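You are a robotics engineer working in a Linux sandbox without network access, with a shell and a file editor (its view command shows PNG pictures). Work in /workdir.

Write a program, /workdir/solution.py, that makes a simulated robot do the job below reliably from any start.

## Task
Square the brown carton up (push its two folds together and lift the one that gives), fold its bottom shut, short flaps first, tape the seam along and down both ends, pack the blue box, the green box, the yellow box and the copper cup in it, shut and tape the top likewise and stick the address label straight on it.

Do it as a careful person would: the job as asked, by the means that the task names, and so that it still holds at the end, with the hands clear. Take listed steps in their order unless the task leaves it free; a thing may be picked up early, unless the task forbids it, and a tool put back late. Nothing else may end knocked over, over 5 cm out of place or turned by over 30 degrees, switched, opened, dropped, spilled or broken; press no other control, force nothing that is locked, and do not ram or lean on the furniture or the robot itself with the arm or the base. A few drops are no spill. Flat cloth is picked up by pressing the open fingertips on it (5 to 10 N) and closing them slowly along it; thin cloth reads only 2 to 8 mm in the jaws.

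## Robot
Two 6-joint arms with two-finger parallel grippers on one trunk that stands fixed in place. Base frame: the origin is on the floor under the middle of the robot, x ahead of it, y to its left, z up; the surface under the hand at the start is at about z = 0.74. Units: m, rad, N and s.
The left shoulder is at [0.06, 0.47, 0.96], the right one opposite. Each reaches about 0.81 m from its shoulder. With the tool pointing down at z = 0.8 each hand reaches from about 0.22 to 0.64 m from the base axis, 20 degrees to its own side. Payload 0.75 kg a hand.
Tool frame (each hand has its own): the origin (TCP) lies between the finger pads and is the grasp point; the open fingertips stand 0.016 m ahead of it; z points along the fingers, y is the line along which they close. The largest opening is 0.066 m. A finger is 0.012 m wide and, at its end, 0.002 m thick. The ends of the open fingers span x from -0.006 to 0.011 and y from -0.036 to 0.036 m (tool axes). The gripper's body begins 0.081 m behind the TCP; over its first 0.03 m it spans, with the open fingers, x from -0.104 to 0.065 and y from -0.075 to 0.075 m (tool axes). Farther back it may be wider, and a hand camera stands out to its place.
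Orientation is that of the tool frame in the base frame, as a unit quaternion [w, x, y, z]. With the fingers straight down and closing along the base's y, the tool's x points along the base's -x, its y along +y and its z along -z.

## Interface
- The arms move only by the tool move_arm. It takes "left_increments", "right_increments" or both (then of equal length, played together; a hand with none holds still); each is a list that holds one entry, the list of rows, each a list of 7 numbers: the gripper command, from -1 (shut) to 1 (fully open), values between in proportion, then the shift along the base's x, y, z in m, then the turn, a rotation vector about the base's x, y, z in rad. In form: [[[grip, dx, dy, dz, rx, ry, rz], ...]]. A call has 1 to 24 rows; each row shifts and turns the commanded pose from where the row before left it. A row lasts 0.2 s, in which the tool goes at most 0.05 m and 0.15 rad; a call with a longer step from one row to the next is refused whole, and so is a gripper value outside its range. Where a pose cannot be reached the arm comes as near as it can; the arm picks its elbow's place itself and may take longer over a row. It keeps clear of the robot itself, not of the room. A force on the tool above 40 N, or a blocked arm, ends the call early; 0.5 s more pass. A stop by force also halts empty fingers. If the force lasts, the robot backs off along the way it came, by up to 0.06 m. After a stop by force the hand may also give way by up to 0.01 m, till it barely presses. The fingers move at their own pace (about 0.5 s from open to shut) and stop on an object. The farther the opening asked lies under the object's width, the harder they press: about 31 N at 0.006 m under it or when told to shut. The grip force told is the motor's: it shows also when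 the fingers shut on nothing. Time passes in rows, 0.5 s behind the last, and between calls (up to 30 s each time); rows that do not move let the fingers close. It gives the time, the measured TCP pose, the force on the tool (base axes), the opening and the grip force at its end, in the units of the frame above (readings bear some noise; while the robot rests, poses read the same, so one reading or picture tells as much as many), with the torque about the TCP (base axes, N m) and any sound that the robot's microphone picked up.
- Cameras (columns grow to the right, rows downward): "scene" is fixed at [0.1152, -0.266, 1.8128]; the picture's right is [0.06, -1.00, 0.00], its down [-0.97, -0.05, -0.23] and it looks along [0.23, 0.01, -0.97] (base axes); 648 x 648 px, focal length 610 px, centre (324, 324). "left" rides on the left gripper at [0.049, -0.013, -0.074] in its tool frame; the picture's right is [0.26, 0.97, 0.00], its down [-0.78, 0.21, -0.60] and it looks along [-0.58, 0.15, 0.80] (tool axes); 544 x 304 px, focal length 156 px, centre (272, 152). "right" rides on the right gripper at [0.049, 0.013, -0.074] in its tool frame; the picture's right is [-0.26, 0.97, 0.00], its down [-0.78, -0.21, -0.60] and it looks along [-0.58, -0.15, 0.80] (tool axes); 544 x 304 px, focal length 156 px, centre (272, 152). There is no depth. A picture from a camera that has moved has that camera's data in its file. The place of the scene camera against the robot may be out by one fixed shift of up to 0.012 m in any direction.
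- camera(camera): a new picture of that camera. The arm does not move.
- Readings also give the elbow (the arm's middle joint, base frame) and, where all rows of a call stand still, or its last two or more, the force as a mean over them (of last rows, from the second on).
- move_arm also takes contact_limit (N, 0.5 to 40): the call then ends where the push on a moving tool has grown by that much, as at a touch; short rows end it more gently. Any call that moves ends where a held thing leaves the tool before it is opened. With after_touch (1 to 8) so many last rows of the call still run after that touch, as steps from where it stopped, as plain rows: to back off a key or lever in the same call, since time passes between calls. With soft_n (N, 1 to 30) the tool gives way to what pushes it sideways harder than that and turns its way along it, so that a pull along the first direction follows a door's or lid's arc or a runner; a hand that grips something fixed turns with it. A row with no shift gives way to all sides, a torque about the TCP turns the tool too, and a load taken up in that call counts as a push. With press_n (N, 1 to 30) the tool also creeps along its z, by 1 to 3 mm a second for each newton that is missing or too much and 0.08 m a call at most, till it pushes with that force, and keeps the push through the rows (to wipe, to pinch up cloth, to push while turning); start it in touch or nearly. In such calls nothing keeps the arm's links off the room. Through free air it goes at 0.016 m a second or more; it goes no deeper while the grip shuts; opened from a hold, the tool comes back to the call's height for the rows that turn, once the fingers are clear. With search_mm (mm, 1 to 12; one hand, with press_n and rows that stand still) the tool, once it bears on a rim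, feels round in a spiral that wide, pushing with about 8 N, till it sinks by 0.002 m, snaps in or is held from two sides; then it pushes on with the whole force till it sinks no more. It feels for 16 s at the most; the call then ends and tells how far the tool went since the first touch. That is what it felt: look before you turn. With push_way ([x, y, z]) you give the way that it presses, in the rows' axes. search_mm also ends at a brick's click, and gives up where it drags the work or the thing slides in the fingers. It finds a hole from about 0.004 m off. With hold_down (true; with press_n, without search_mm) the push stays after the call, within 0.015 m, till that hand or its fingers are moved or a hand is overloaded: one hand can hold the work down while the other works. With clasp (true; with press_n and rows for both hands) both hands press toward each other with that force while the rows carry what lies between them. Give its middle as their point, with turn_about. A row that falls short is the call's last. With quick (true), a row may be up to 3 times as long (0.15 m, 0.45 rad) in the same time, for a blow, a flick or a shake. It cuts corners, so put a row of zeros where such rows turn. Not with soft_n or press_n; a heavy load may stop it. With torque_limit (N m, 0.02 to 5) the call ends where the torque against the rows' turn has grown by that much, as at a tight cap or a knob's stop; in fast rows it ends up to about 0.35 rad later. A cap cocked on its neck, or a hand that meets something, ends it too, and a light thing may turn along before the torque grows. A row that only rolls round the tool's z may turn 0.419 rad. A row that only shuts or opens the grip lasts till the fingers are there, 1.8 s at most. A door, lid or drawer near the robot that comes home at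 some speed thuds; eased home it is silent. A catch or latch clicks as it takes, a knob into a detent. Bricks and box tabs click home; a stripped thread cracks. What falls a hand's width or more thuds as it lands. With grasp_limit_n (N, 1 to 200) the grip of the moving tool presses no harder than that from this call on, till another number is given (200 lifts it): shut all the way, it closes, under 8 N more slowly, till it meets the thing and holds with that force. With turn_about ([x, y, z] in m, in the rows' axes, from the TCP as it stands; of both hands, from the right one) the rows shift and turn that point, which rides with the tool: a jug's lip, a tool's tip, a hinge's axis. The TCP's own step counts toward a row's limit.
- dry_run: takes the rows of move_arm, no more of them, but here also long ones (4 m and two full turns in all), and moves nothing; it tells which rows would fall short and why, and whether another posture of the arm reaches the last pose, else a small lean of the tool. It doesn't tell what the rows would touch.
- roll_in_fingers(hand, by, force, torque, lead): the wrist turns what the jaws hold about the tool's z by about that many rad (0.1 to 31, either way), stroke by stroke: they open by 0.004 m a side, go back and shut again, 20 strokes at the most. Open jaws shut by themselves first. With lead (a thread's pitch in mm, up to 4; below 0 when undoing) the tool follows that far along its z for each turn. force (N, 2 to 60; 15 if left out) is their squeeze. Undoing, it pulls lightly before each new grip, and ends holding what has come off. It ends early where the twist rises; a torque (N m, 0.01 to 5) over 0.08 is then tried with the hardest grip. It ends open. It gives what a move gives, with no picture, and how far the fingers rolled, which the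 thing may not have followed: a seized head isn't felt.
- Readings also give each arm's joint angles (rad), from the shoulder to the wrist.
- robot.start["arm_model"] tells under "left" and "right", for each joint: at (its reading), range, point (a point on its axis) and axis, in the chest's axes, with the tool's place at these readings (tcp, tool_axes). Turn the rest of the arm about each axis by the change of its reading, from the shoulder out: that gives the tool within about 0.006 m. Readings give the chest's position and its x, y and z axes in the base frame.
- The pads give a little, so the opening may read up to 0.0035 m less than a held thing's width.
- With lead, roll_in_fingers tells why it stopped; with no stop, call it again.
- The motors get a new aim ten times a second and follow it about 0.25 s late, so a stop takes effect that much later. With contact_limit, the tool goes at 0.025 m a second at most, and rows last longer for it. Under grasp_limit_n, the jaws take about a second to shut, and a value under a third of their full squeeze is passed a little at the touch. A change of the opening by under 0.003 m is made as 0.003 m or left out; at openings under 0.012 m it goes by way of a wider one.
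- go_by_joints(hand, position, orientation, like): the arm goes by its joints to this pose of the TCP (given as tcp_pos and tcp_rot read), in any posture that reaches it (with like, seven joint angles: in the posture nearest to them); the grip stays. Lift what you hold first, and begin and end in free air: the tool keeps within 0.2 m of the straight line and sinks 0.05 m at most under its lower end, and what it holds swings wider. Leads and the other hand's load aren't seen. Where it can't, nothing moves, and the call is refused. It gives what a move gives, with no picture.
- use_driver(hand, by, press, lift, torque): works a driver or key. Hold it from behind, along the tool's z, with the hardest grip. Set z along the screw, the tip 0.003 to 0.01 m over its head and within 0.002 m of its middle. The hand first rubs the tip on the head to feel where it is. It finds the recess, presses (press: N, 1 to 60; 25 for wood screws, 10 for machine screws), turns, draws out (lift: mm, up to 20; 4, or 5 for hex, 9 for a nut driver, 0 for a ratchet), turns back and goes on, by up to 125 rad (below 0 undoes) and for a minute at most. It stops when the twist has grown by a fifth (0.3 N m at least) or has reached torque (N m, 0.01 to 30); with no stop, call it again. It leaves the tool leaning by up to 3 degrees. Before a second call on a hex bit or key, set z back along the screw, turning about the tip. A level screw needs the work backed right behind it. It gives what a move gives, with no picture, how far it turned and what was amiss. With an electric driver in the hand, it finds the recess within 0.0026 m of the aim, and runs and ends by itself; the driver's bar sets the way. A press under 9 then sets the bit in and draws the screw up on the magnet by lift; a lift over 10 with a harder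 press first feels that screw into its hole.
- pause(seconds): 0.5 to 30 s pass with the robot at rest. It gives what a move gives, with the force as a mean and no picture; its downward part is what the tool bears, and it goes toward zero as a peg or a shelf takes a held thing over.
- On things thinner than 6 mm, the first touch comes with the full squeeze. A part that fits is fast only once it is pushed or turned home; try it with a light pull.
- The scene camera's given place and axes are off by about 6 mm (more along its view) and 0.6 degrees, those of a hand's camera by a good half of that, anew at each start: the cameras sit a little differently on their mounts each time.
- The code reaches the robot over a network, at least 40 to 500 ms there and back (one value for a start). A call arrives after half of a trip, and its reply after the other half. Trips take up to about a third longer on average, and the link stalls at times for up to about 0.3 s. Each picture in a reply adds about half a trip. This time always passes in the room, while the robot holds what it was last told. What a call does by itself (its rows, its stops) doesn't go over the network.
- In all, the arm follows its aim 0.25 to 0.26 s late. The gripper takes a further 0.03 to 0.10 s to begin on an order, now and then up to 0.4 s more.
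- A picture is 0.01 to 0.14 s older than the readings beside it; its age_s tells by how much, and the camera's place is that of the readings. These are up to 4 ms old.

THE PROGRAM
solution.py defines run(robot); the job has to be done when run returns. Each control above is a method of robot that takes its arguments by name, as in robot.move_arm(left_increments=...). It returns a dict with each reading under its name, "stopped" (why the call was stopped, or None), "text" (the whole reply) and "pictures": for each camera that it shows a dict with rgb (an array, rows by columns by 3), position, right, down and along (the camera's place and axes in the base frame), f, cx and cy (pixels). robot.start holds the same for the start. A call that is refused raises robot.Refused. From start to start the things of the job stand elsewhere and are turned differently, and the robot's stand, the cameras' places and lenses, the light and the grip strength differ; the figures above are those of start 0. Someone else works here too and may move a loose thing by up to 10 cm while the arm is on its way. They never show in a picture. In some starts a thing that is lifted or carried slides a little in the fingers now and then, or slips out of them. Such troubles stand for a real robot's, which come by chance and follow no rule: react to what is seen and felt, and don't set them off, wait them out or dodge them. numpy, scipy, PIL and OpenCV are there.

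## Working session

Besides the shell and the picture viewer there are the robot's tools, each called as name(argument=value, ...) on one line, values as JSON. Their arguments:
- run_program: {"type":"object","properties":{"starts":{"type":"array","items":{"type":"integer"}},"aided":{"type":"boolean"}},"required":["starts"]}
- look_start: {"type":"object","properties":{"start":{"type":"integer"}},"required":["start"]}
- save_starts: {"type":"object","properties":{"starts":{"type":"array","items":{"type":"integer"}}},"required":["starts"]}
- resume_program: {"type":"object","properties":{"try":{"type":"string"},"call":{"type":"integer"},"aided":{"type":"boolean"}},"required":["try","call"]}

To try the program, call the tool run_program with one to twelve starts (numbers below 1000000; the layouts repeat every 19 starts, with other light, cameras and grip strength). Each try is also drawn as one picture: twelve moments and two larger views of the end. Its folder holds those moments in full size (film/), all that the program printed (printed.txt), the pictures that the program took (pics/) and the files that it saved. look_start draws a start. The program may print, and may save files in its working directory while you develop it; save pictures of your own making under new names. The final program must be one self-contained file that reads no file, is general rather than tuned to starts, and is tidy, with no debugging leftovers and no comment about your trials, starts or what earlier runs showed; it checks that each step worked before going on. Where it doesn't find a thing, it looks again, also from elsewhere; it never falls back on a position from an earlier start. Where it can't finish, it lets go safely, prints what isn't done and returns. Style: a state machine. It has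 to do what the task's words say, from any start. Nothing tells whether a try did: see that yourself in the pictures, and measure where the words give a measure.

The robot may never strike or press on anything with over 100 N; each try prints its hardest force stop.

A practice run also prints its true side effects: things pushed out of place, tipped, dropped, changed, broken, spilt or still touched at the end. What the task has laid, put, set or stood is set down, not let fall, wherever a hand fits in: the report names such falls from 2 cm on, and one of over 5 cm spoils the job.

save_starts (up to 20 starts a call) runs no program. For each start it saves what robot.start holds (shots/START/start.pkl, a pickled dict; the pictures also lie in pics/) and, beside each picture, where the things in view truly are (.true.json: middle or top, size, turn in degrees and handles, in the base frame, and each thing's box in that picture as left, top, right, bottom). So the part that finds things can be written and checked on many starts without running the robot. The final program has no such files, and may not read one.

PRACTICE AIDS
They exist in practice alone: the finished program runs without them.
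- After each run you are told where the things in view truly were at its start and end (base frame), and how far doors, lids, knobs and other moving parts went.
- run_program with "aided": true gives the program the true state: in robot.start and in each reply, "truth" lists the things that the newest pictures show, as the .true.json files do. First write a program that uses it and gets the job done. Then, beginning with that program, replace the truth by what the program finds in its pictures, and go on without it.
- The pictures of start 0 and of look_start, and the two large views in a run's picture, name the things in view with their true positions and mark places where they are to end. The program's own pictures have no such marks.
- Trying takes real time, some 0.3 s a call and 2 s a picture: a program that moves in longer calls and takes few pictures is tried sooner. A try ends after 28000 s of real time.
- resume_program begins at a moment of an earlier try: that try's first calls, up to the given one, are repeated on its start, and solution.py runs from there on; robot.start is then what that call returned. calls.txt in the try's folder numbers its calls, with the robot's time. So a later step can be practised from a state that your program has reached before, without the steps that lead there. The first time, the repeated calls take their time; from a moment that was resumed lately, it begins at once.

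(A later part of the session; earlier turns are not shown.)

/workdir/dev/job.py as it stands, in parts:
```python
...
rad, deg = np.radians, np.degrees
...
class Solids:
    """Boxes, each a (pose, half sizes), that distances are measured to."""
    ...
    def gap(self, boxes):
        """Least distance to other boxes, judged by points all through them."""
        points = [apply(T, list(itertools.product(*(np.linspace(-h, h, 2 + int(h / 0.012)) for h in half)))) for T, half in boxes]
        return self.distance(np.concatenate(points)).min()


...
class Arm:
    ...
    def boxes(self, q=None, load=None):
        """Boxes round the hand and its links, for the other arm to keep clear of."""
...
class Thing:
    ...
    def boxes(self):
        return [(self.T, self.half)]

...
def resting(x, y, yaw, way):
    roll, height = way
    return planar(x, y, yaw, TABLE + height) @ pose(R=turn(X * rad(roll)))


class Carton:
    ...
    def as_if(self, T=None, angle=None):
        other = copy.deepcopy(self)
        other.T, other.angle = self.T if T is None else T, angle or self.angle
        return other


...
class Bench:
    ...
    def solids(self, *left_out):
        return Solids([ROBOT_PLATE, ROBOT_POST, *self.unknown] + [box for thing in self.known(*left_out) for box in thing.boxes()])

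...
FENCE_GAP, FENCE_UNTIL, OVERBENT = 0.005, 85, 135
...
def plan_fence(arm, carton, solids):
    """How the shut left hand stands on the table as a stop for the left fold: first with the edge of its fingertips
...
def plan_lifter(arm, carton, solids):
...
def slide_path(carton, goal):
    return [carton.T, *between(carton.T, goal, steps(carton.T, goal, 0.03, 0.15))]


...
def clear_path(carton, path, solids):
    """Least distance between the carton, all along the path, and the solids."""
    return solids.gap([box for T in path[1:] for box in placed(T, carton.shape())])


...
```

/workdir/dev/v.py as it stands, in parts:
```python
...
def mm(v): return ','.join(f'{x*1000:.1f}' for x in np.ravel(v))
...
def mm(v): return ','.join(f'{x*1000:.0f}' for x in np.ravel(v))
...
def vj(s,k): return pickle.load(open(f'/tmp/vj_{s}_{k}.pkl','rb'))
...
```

View /workdir/view/a.png

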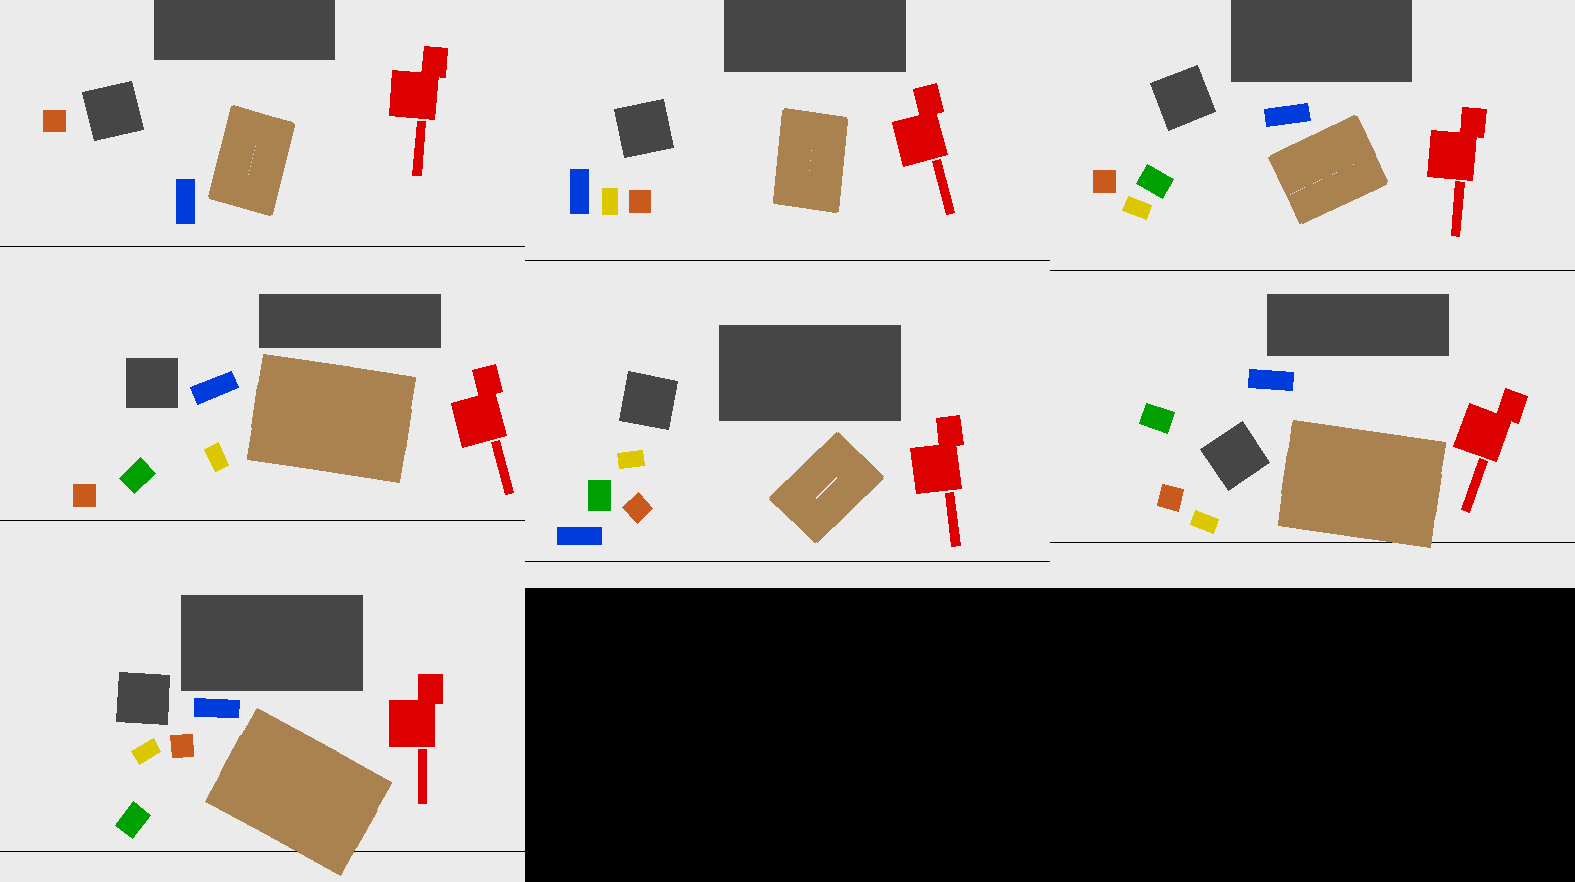

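```bash
cd /workdir; cat > /tmp/a.py <<'E'
from v import *
for s in(7,17):
    j=vj(s,0); w=j.bench; C=w.carton; S=w.solids(C,*w.items); print(s,'gap now',mm([S.gap(C.boxes())])); out=[]
    for x,y,yaw in itertools.product(np.arange(.32,.48,.02),np.arange(-.26,-.05,.02),range(-120,-49,10)):
        T=resting(x,y,rad(yaw),ON_FRONT); c=C.as_if(T); g0=S.gap(c.boxes())
        if g0<.004: continue
        g=S.gap(c.as_if(angle=rad(OVERBENT)).boxes())
        if g<0: continue
        l=plan_lifter(j.body.right,c,S); f=l and plan_fence(j.body.left,c,S)
        out.append((min(g/.016,l.score if l else -1,f.score+.25 if f else -1),mm([x,y]),yaw,mm([g0,g]),l and round(l.score,2),f and round(f.score,2),mm([clear_path(C,slide_path(C,T),S)])))
    for o in sorted(out,reverse=True)[:9]: print(*o[1:])
E
tools/py /tmp/a.py
```

```text
7 gap now 21
460,-220 -90 6,1 None None 6
440,-220 -90 6,2 None None 6
420,-220 -80 4,1 None None 4
420,-220 -90 6,2 None None 6
400,-240 -110 10,4 None None 3
400,-220 -90 6,2 None None 6
400,-220 -110 13,1 None None 7
380,-220 -80 7,1 None None 7
380,-220 -90 6,1 None None 6
17 gap now -44
380,-180 -90 9,54 0.67 0.4 -19
400,-160 -90 27,39 0.83 0.4 -14
400,-140 -90 47,24 0.83 0.4 -14
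400,-140 -100 32,32 1.0 0.4 -15
400,-120 -90 49,13 0.99 0.4 -14
380,-160 -90 29,39 1.0 0.4 -19
380,-140 -100 31,38 1.0 0.4 -21
360,-160 -100 11,37 1.0 0.4 -28
360,-140 -100 11,37 1.0 0.4 -28
```

```bash
cd /workdir; cat > /tmp/a.py <<'E'
from v import *
j=vj(7,0); w=j.bench; C=w.carton; S=w.solids(C,w.gun,*w.items); out=[]
for x,y,yaw in itertools.product(np.arange(.30,.42,.02),np.arange(-.3,-.15,.02),range(-120,-49,10)):
    T=resting(x,y,rad(yaw),ON_FRONT); c=C.as_if(T); g0=S.gap(c.boxes())
    if g0<.004: continue
    g=[S.gap(c.as_if(angle=rad(a)).boxes()) for a in(135,125,110)]
    if g[2]<0: continue
    l=plan_lifter(j.body.right,c,S); f=plan_fence(j.body.left,c,S); f0=plan_fence(j.body.left,c,Solids([]))
    if f0: out.append((min(g[0]/.016,l.score if l else -1,f.score+.25 if f else -1),mm([x,y]),yaw,mm([g0,*g]),l and round(l.score,2),f and round(f.score,2),round(f0.score,2),'gun',mm([Solids(w.gun.boxes()).gap(c.boxes())])))
for o in sorted(out,reverse=True)[:12]: print(*o[1:])
E
tools/py /tmp/a.py
```

```text
320,-240 -90 13,10,13,13 1.0 0.13 0.13 gun 3
340,-240 -80 17,1,9,15 1.0 -0.05 -0.05 gun 2
360,-240 -70 24,-2,2,16 1.0 -0.05 -0.05 gun 1
360,-220 -70 24,-13,-4,9 1.0 0.1 0.1 gun 3
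380,-220 -70 44,-14,-4,13 1.0 -0.03 0.11 gun 9
400,-220 -60 35,-14,-6,8 1.0 -0.03 -0.03 gun 0
400,-200 -70 32,-14,-6,7 1.0 None 0.23 gun 25
400,-200 -80 41,-12,-4,11 1.0 None 0.01 gun 27
400,-200 -90 47,-8,1,19 1.0 None 0.06 gun 23
400,-180 -90 28,-14,-5,7 1.0 None 0.29 gun 42
400,-180 -100 28,-13,-4,6 1.0 None 0.02 gun 29
380,-220 -50 17,-14,-4,14 0.9 None 0.17 gun -3
```

View /workdir/shots/7/pics/000_scene.png

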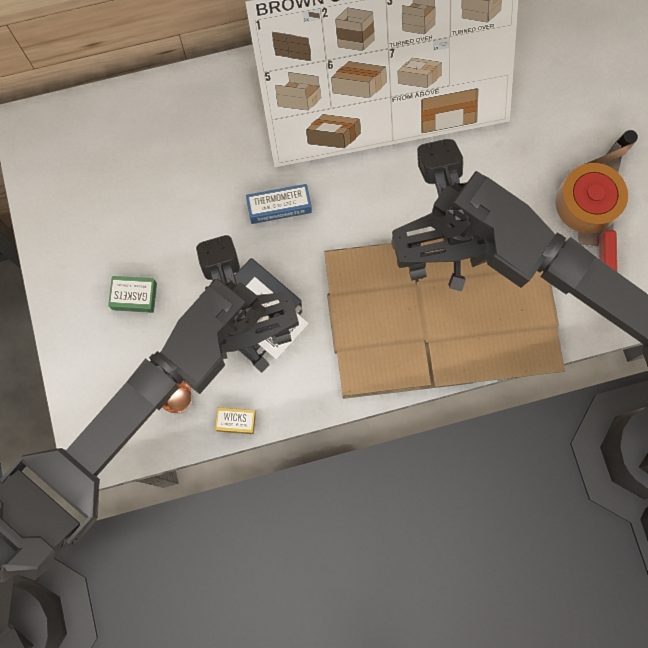

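```bash
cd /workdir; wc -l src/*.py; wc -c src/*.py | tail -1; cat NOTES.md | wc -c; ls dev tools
```

```text
    13 src/00_head.py
   126 src/10_geometry.py
   223 src/20_arm.py
   158 src/30_body.py
   224 src/40_things.py
   209 src/45_seeing.py
   206 src/50_bench.py
   147 src/55_items.py
   138 src/58_squaring.py
   186 src/60_turning.py
    74 src/62_flaps.py
   252 src/65_taping.py
    66 src/70_packing.py
   112 src/80_label.py
   186 src/90_job.py
  2320 total
111096 total
16955
dev:
__pycache__
cal1.pkl
cal1.py
cal2.py
fitj.py
h.py
job.py
job_old.py
kin.py
layouts.pkl
layouts.py
layouts_sq.pkl
lib.py
t.py
v.py
virtual.py
vis.py

tools:
__pycache__
build.py
crop.py
dj.py
lay.py
laypic.py
mont.py
py
sil.py
sub.py
vall
```

```bash
cd /workdir; cat src/90_job.py
```

```text
# ---------------------------------------------------------------- the job

STEPS = ["square the carton", "fold and tape the bottom", "pack the carton", "fold and tape the top", "stick the label on"]
MOST_VISITS, MOST_SETBACKS = 24, 25


class Job:
    """The state machine. Each state looks, does what is still missing and names the next state."""

    def __init__(self, robot):
        self.body = Body(robot)
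        self.bench = Bench(self.body)
        self.begin()

    def begin(self):
        self.hold, self.strips, self.steps_done = 20, 0, 0

    def run(self):
        state, visits, setbacks = "survey", Counter(), 0
        while state != "done":
            visits[state, self.steps_done] += 1
            if visits[state, self.steps_done] > MOST_VISITS or setbacks > MOST_SETBACKS:
                return self.give_up()
            try:
                state = getattr(self, state)()
            except Setback as setback:
                print(f"{state}: {setback}")
                setbacks += 1
                state = self.recover(state)
        print("The carton is packed, taped and labelled.")

    def survey(self):
        self.bench.survey()
        return "square"

    def square(self):
        bench, carton = self.bench, self.bench.carton
        bench.refresh()
        if deg(carton.angle) > 85:
            self.steps_done = 1
            return "fold_short"
        goal, (fence, lifter) = squaring_place(bench)
        zone = [box for T in slide_path(carton, goal) for box in carton.as_if(T).boxes()]
        zone += carton.as_if(goal, rad(OVERBENT)).boxes() + [box for q in (fence.joints[1:3] if fence else []) for box in self.body.left.boxes(q)]
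        if clear_one(bench, zone):
            return "square"
        if goal is not carton.T:
            slide(bench, goal)
        else:
            raise_walls(bench, fence, lifter, self.hold)
        return "square"

    def labelling_worth(self, carton, solids):
        shut = carton.as_if()
        shut.set_flaps(shut.short, SQUARE)
        shut.set_flaps(shut.long, SQUARE)
        return 0.3 + least_score(plan_label(self.body.left, self.bench.feeder, shut, solids))

    def sealing_worth(self, carton, solids):
        score = least_score(plan_long_flaps(self.body, carton, solids).values())
        if score > 0:
            score = min(score, least_score(plan_taping(self.body, carton, solids).values()))
        if score > 0 and carton.rigid:
            score = min(score, max(self.labelling_worth(carton, solids), 0.3))
        return score

    def folding_worth(self, carton, solids):
        score = least_score(plan_short_flaps(self.body, carton, solids).values())
        return score if score < 0.5 else min(score, 0.5 + max(self.sealing_worth(carton, solids), 0) / 2)

    def fold_short(self):
        bench, carton = self.bench, self.bench.carton
        bench.refresh()
        if not bring(bench, UPRIGHT if carton.rigid else BOTTOM_UP, (-90, -80, -70, -54, -48, -42), self.folding_worth):
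            return "fold_short"
        fold_short_flaps(bench, plan_short_flaps(self.body, carton, bench.solids(carton, *bench.items)))
        return "fold_long"

    def fold_long(self):
        bench, carton = self.bench, self.bench.carton
        bench.refresh()
        if not bring(bench, UPRIGHT if carton.rigid else BOTTOM_UP, range(-54, -29, 4), self.sealing_worth):
            return "fold_long"
        fold_long_flaps(bench, plan_long_flaps(self.body, carton, bench.solids(carton, *bench.items)))
        self.strips = 0
        return "fetch_gun"

    def check_flaps(self):
        """Long flaps that have hardly been bent were jammed by the short ones."""
        carton = self.bench.carton
        self.bench.fit_flaps()
        return "fold_long" if min(carton.long[carton.upper_end, side] for side in (1, -1)) > rad(22) else "fold_short"

    def fetch_gun(self):
        take_gun(self.bench)
        return "tape"

    def tape(self):
        self.strips += 1
        set_swing(self.bench)
        strip = Strip(self.bench)
        strip.look()
        strip.up_the_wall()
        strip.along_the_top()
        strip.down_the_wall()
        strip.cut()
        return "return_gun"

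    def return_gun(self):
        self.bench.park(self.body.left)
        lay_gun(self.bench)
        return "check_tape"

    def check_tape(self):
        bench, carton = self.bench, self.bench.carton
        if not seam_is_taped(bench.fit_flaps(), carton) or min(tab_length(bench, arm) for arm in self.body.arms) < 0.03:
            return "fold_long"
        self.steps_done += 1
        if carton.rigid:
            return "label"
        carton.rigid = True
        return "pack"

    def packing_worth(self, carton, solids):
        return least_score(plan_packing(self.body.right, item, carton, solids) for item in make_items())

    def pack(self):
        bench = self.bench
        bench.refresh()
        if not bench.items:
            self.steps_done = 3
            return "fold_short"
        if bring(bench, UPRIGHT, range(-30, 11, 8), self.packing_worth) and pack(bench, bench.items[0]):
            bench.items.pop(0)
        return "pack"

    def label(self):
        bench, carton = self.bench, self.bench.carton
        bench.refresh()
        if not bring(bench, UPRIGHT, range(-60, -29, 10), self.labelling_worth):
            return "label"
        taking, laying = plan_label(self.body.left, bench.feeder, carton, bench.solids(carton))
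        take_label(bench, taking)
        lay_label(bench, laying)
        return "press_label"

    def press_label(self):
        bench = self.bench
        view = bench.refresh()
        bench.label.T = label_place(bench.carton)
        if not bench.refine(bench.label, view):
            return "label"
        press_label(bench)
        return "finish"

    def finish(self):
        self.bench.refresh()
        return "done"

    def recover(self, state):
        """Free the hands after a setback, and name the state to go on with."""
        body, bench = self.body, self.bench
        with_gun = bench.gun.T is None and bench.gun.home is not None and holds_gun(body.right)
        if with_gun and state != "return_gun" and self.strips < 3:
            body.back_off(body.right)
            return "tape"
        if bench.gun.T is None and not with_gun:
            bench.gun.T = bench.gun.home
        for arm in body.arms:
            with contextlib.suppress(Setback):
                let_go(bench, arm, keep=with_gun and arm is body.right)
        if with_gun:
            return "return_gun"
        return {"fold_long": "check_flaps", "fetch_gun": "check_flaps", "tape": "check_flaps",
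                "return_gun": "check_tape", "label": "press_label"}.get(state, state)

    def give_up(self):
        with contextlib.suppress(Setback):
            if self.recover("return_gun") == "return_gun":
                self.return_gun()
            self.bench.park()
        print("Not done:", "; ".join(STEPS[self.steps_done:]))


def run(robot):
    Job(robot).run()
```

```bash
cd /workdir; cat src/55_items.py src/58_squaring.py
```

```text
# ---------------------------------------------------------------- picking and placing

# Items that are in the way go to the left; from one arm to the other they go by way of the middle.
STORE, HANDOVER = vec(0.34, 0.27, 0), vec(0.36, 0.04, 0)


def azimuths(item):
    return rad(np.arange(0, 360, 20)) if item.round else (0, math.pi)


def any_grips(item):
    """Tool poses in the item's frame that take it by its middle, and their costs."""
    grips, costs = [], []
    for azimuth, tilt, roll, flip in itertools.product(azimuths(item), rad([0, 15, 30, 45, 55]),
                                                       rad([0] if item.round else [0, -10, 10]), (0, math.pi)):
        way = heading(azimuth)
        height = max(item.half[2] - 0.02, 0.008 + 0.007 * math.sin(tilt) + 0.03 * abs(roll) - item.half[2])
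        grips.append(tips_at(way * 0.008 * math.sin(tilt) + Z * height, turn(way * roll) @ leaning(way, tilt) @ turn(Z * flip)))
        costs.append(0.3 * tilt + 2 * abs(roll))
    return np.array(grips), np.array(costs)


def open_for(item):
    return min(2 * item.half[1] + 0.024, FULL_OPENING)


def descents(down):
    """For each tool pose, the path that comes down to it."""
    above = down.copy()
    above[:, :3, 3] += Z * 0.05 - down[:, :3, 2] * 0.02
    return np.stack([above, down], 1)


def load_balls(item, grip):
    """The item as balls in the frame of the tool that holds it."""
    radius = np.linalg.norm(item.half[1:])
    centres = np.linspace(-1, 1, 3)[:, None] * X * max(item.half[0] - radius / 2, 0)
    return np.column_stack([apply(np.linalg.inv(grip), centres), np.full(3, radius)])


def check_hold(arm, item):
    if abs(arm.width - 2 * item.half[1]) > 0.008:
        raise Setback(f"the {item.name} is not between the fingers")


def take(bench, arm, item, grip, way):
    """Go over the item, look at it once more, grip it and lift it."""
    body, solids, thought = bench.body, bench.solids(item), item.T[:3, 3]
    bench.park(body.other(arm))
    choice = arm.choose(descents(item.T @ grip[None]), 0, solids, open_for(item), (way,))
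    if choice is None:
        raise Setback(f"the {item.name} is out of reach")
    body.reach(arm, choice, open_for(item), solids + item.boxes())
    if not bench.locate(item, bench.look(arm)) or np.linalg.norm(item.T[:3, 3] - thought) > 0.012:
        raise Setback(f"the {item.name} is not where it was")
    down = item.T @ grip
    body.go({arm: moved(down, Z * 0.026 - down[:3, 2] * 0.005)}, fix=2, within=0.0015)
    body.go({arm: down}, pace=0.01, fix=2, within=0.0015)
    body.grip(arm, 0)
    check_hold(arm, item)
    arm.load, arm.held = load_balls(item, grip), (item, grip)
    body.go({arm: moved(down, Z * 0.06)}, pace=0.015, fix=1, within=0.005)
    check_hold(arm, item)


def set_down(body, arm, item, down):
    """Lower the held item to the tool pose down and open the fingers."""
    check_hold(arm, item)
    body.move({arm: moved(down, Z * 0.006)}, pace=0.01, fix=2, within=0.0015)
    body.move({arm: down}, pace=0.003, fix=1, within=0.0015)
    arm.load, arm.held = NO_LOAD, None
    body.grip(arm, min(2 * item.half[1] + 0.012, FULL_OPENING))


def free_places(bench, item, near, zone=()):
    """Poses for the item with room all round it, the nearest to a point first."""
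    spots = GRID[::6, ::6].reshape(-1, 3)
    spots = spots[(spots[:, 0] > bench.near_edge + 0.06) & (spots[:, 0] < 0.56) & (np.abs(spots[:, 1] - 0.1) < 0.26)]
    solids = bench.solids(item) + zone
    spots = spots[solids.distance(spots + Z * 0.01) > item.half[1] + 0.028]
    for x, y, _ in sorted(spots, key=lambda spot: np.linalg.norm(flat(spot - near))):
        for yaw in rad([0, 60, 120, 30, 90, 150] if not item.round else [0, 90]):
            T = item.at(x, y, yaw)
            if solids.gap([(T, item.half)]) > 0.028:
                yield T
                yield T @ pose(R=turn(Z * math.pi))


def plan_transfer(bench, item, goals):
    """The arm, the grip and the way down with which the item gets to the first of the goals that it can."""
    solids, (grips, costs) = bench.solids(item), any_grips(item)
    worth = {(arm, way): arm.rate(descents(item.T @ grips), solids, open_for(item), (way,))[0] - costs
             for way in (False, True) for arm in bench.body.arms}
    for goal in itertools.islice(goals, 400):
        for (arm, way), scores in worth.items():
            able = np.flatnonzero(np.isfinite(scores) & (scores > scores.max() - 0.3))
            choice = len(able) and arm.choose(descents(goal @ grips[able]), scores.max() - scores[able], solids, open_for(item), (way,))
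            if choice and choice.score > 0.5:
                return arm, grips[able[choice.index]], choice
    return None


def deliver(bench, arm, choice):
    body, (item, grip) = bench.body, arm.held
    body.travel(arm, choice.joints[0], bench.solids(item), gently=True)
    item.T = choice.poses[1] @ np.linalg.inv(grip)
    set_down(body, arm, item, choice.poses[1])
    body.go({arm: choice.poses[0]}, fix=1, within=0.005)


def let_go(bench, arm, keep=False):
    """Get the hand clear. An item that it holds is set down at a free place; with keep, the fingers stay shut."""
    body = bench.body
    body.rebase(arm)
    if arm.held and abs(arm.width - 2 * arm.held[0].half[1]) > 0.008:
        arm.held = None
    if not keep and not arm.held:
        arm.load = NO_LOAD
        body.grip(arm, min(arm.width + 0.012, FULL_OPENING))
    if np.abs(arm.read_joints - HOME).max() > 0.2:
        body.back_off(arm)
    if arm.held:
        item, grip = arm.held
        choice = next(filter(None, (arm.choose(descents(T @ grip[None]), 0, bench.solids(item), open_for(item), (arm.flipped,))
                                    for T in free_places(bench, item, item.T[:3, 3]))), None)
        if choice is None:
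            raise Setback(f"there is no place for the {item.name}")
        deliver(bench, arm, choice)


def transfer(bench, item, goals):
    """Carry the item to one of the goals, or else to where both arms can get at it."""
    plan = plan_transfer(bench, item, goals) or plan_transfer(bench, item, free_places(bench, item, HANDOVER))
    if plan is None:
        raise Setback(f"there is no way to move the {item.name}")
    arm, grip, choice = plan
    take(bench, arm, item, grip, choice.joints[0, 4] < 0)
    deliver(bench, arm, choice)


def clear_one(bench, zone):
    """Move an item that lies in the zone out of it; False if there is none."""
    for item in sorted(bench.items, key=lambda item: -item.T[1, 3]):
        if Solids(zone).gap(item.boxes()) < 0.014:
            transfer(bench, item, free_places(bench, item, STORE, zone))
            return True
    return False
# ---------------------------------------------------------------- squaring

FENCE_GAP, FENCE_UNTIL, OVERBENT = 0.005, 85, 135
LIFT_ANGLES = (2, 6, 10, 14, 18, 24, 32, 42, 54, 66, 76, 85, 95, 105, 115, 125, 135)


def table_frame(carton):
    """For the carton on its front wall: the frame on the table under the left fold, with x towards the right fold."""
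    return planar(*apply(carton.T, X * -INNER_LENGTH / 2)[:2], bearing(carton.T[:3, 0]))


def lifter_pose(frame, angle, flip, overdrive=0.0):
    """The open right hand with one fingertip against the right fold, at an angle (degrees) of the walls.
    As they rise the hand comes upright, so that the other fingertip bears on top."""
    R = leaning(-X, rad(np.interp(angle, (40, 85), (30, 5)))) @ turn(Z * flip * math.pi / 2)
    fold = vec(INNER_LENGTH + INNER_WIDTH * math.cos(rad(angle)), 0, CARD + INNER_WIDTH * math.sin(rad(angle)))
    tip = fold + vec(np.interp(angle, (2, 90), (0, CARD)) - overdrive, 0, np.interp(angle, (2, 60), (-0.0005, -0.003)))
    return frame @ tips_at(tip + R[:, 1] * np.sign(R[2, 1]) * FULL_OPENING / 2, R)


def plan_fence(arm, carton, solids):
    """How the shut left hand stands on the table as a stop for the left fold: first with the edge of its fingertips
    as high as the crease, so that a push opens the fold, then leaning back out of the wall's way."""
    frame, paths, costs = table_frame(carton), [], []
    risen = Solids(carton.as_if(angle=rad(FENCE_UNTIL)).boxes())
    for skew, tilt in itertools.product(rad([0, -15, 15, -30, 30, -45, 45]), rad([45, 52, 58])):
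        first, last = (frame @ tips_at(X * -FENCE_GAP + Z * 0.01 * math.sin(lean) - R @ X * -0.0055, R)
                       for lean in (rad(20), tilt) for R in [leaning(heading(skew), lean)])
        if arm.hand_gap(last, risen, 0) > 0.008:
            paths.append([moved(first, Z * 0.05), first, last, moved(last, Z * 0.06 - last[:3, 2] * 0.015 - frame[:3, 0] * 0.05)])
            costs.append(0.4 * abs(skew) + 0.3 * tilt)
    return arm.choose(paths, np.array(costs), solids, 0)


def plan_lifter(arm, carton, solids):
    frame, start = table_frame(carton), deg(carton.angle)
    paths = []
    for flip in (1, -1):
        behind = lifter_pose(frame, start, flip, -0.01)
        paths.append([moved(behind, Z * 0.06), behind] + [lifter_pose(frame, angle, flip) for angle in LIFT_ANGLES if angle > start])
    return arm.choose(paths, 0, solids, FULL_OPENING)


def plan_squaring(bench, carton):
    """The fence (None when the walls stand high enough without) and the lifter; None if there is no room for them."""
    solids, needs_fence = bench.solids(bench.carton, *bench.items), carton.angle < rad(62)
    if solids.gap(carton.as_if(angle=rad(OVERBENT)).boxes()) < 0.008:
        return None
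    lifter = plan_lifter(bench.body.right, carton, solids)
    fence = lifter and needs_fence and plan_fence(bench.body.left, carton, solids)
    if lifter and lifter.score > 0.45 and (not needs_fence or fence and fence.score > 0.2):
        return fence or None, lifter
    return None


def slide_path(carton, goal):
    return [carton.T, *between(carton.T, goal, steps(carton.T, goal, 0.03, 0.15))]


def plan_slide(arm, carton, goal, solids):
    """How open fingertips, pressed on the middle of the carton's upper side, draw it to the goal."""
    middle = apply(carton.wall(True, 1), (-0.07 * math.cos(carton.angle), CARD / 2, 0))
    if carton.shut:
        middle = Z * carton.upper_end * (LONG_HINGE[2] + CARD / 2)
    paths, costs = [], []
    for azimuth, tilt in itertools.product(rad(np.arange(0, 360, 30)), rad([0, 20])):
        grip = np.linalg.inv(carton.T) @ tips_at(apply(carton.T, middle), leaning(heading(azimuth), tilt))
        path = [T @ grip for T in slide_path(carton, goal)]
        paths.append([moved(path[0], Z * 0.05), *path, moved(path[-1], Z * 0.05)])
        costs.append(0.3 * tilt)
    return arm.choose(paths, np.array(costs), solids, FULL_OPENING)


def squaring_place(bench):
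    """The nearest pose of the carton in which it can be squared, and the plan for that."""
    carton, solids = bench.carton, bench.solids(bench.carton, *bench.items)
    places = [resting(x, y, yaw, ON_FRONT) for x, y, yaw in itertools.product(
        np.arange(max(0.335, bench.near_edge + 0.1), 0.5, 0.02), np.arange(-0.24, 0.02, 0.02), rad(np.arange(-110, -69, 10)))]
    here = corners(carton.boxes())
    places.sort(key=lambda T: np.abs(apply(T @ np.linalg.inv(carton.T), here) - here).mean())
    for T in [carton.T] + places:
        margin = [X * 0] if T is carton.T else [X * 0, Y * 0.012, Y * -0.012]
        plans = (plan_squaring(bench, carton.as_if(moved(T, shift))) for shift in margin)
        plan = next(plans)
        if plan and all(plans) and (T is carton.T or clear_path(carton, slide_path(carton, T), solids) > 0.004):
            return T, plan
    raise Setback("there is no room to square the carton")


def slide(bench, goal):
    body, arm, solids = bench.body, bench.body.right, bench.solids(bench.carton)
    choice = plan_slide(arm, bench.carton, goal, solids)
    if choice is None:
        raise Setback("the carton cannot be drawn to its place")
    body.reach(arm, choice, FULL_OPENING, bench.solids())
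    bench.confirm(bench.carton)
    body.go({arm: moved(choice.poses[1], Z * 0.003)}, pace=0.01, fix=2, within=0.0015)
    body.press(arm, -Z, 9, choice.poses[2:-1], pace=0.008)
    for _ in range(2):
        body.press(arm, -Z, 9, [choice.poses[-2]], wait=1, pace=0.008)
    bench.carton.T = goal
    body.go({arm: moved(arm.aim, Z * 0.05)}, fix=1, within=0.005)


def raise_walls(bench, fence, lifter, hold):
    """Push the folds together, lift the right one and bend the walls past square for hold seconds."""
    body, carton = bench.body, bench.carton
    left, right = body.arms
    frame, flip, start = table_frame(carton), (1, -1)[lifter.index], deg(carton.angle)
    along = frame[:3, 0]
    if fence:
        body.reach(left, fence, 0, bench.solids())
        body.go({left: moved(fence.poses[1], Z * 0.004)}, pace=0.01, fix=2)
        body.go({left: moved(fence.poses[1], Z * -0.003)}, pace=0.003, fix=1, loose=Z)
        frame = moved(frame, -along * FENCE_GAP)
    body.reach(right, lifter, FULL_OPENING, bench.solids())
    bench.confirm(carton)
    body.go({right: moved(lifter.poses[1], Z * 0.004)}, pace=0.01, fix=2)
    for overdrive in (-0.012, -0.005, 0.002):
        body.go({right: lifter_pose(frame, start, flip, overdrive)}, pace=0.003, fix=2, within=0.0007, loose=along)
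    for angle in [start] + [angle for angle in LIFT_ANGLES if start < angle <= FENCE_UNTIL]:
        overdrive = np.interp(angle, (2, 16, 24, 42), (0.01, 0.014, 0.012, 0.004))
        goals = {right: lifter_pose(frame, angle, flip, overdrive)}
        if fence and angle > 30:
            goals[left] = moved(between(*fence.poses[1:3], 30)[min(int(angle) - 30, 29)], Z * -0.003)
        body.go(goals, pace=0.008, fix=1, within=0.002, loose=along)
    carton.T, carton.angle = moved(carton.T, flat(frame[:3, 3] - table_frame(carton)[:3, 3])), max(carton.angle, rad(FENCE_UNTIL))
    body.shift({right: Z * -0.005}, pace=0.003)
    if fence:
        body.go({left: fence.poses[3]})
        bench.park(left)
    arc = [angle for angle in LIFT_ANGLES if angle > deg(carton.angle)]
    for angle in arc:
        body.go({right: moved(lifter_pose(frame, angle, flip), Z * -0.005)}, pace=0.01, fix=1, within=0.002, loose=Z)
    body.call("pause", seconds=hold)
    for angle in arc[-2::-1] + [FENCE_UNTIL]:
        body.go({right: moved(lifter_pose(frame, angle, flip, -0.004), Z * 0.004)}, pace=0.012, fix=1, within=0.003)
    body.go({right: moved(right.aim, Z * 0.05 + along * 0.02)}, fix=1, within=0.005)
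```

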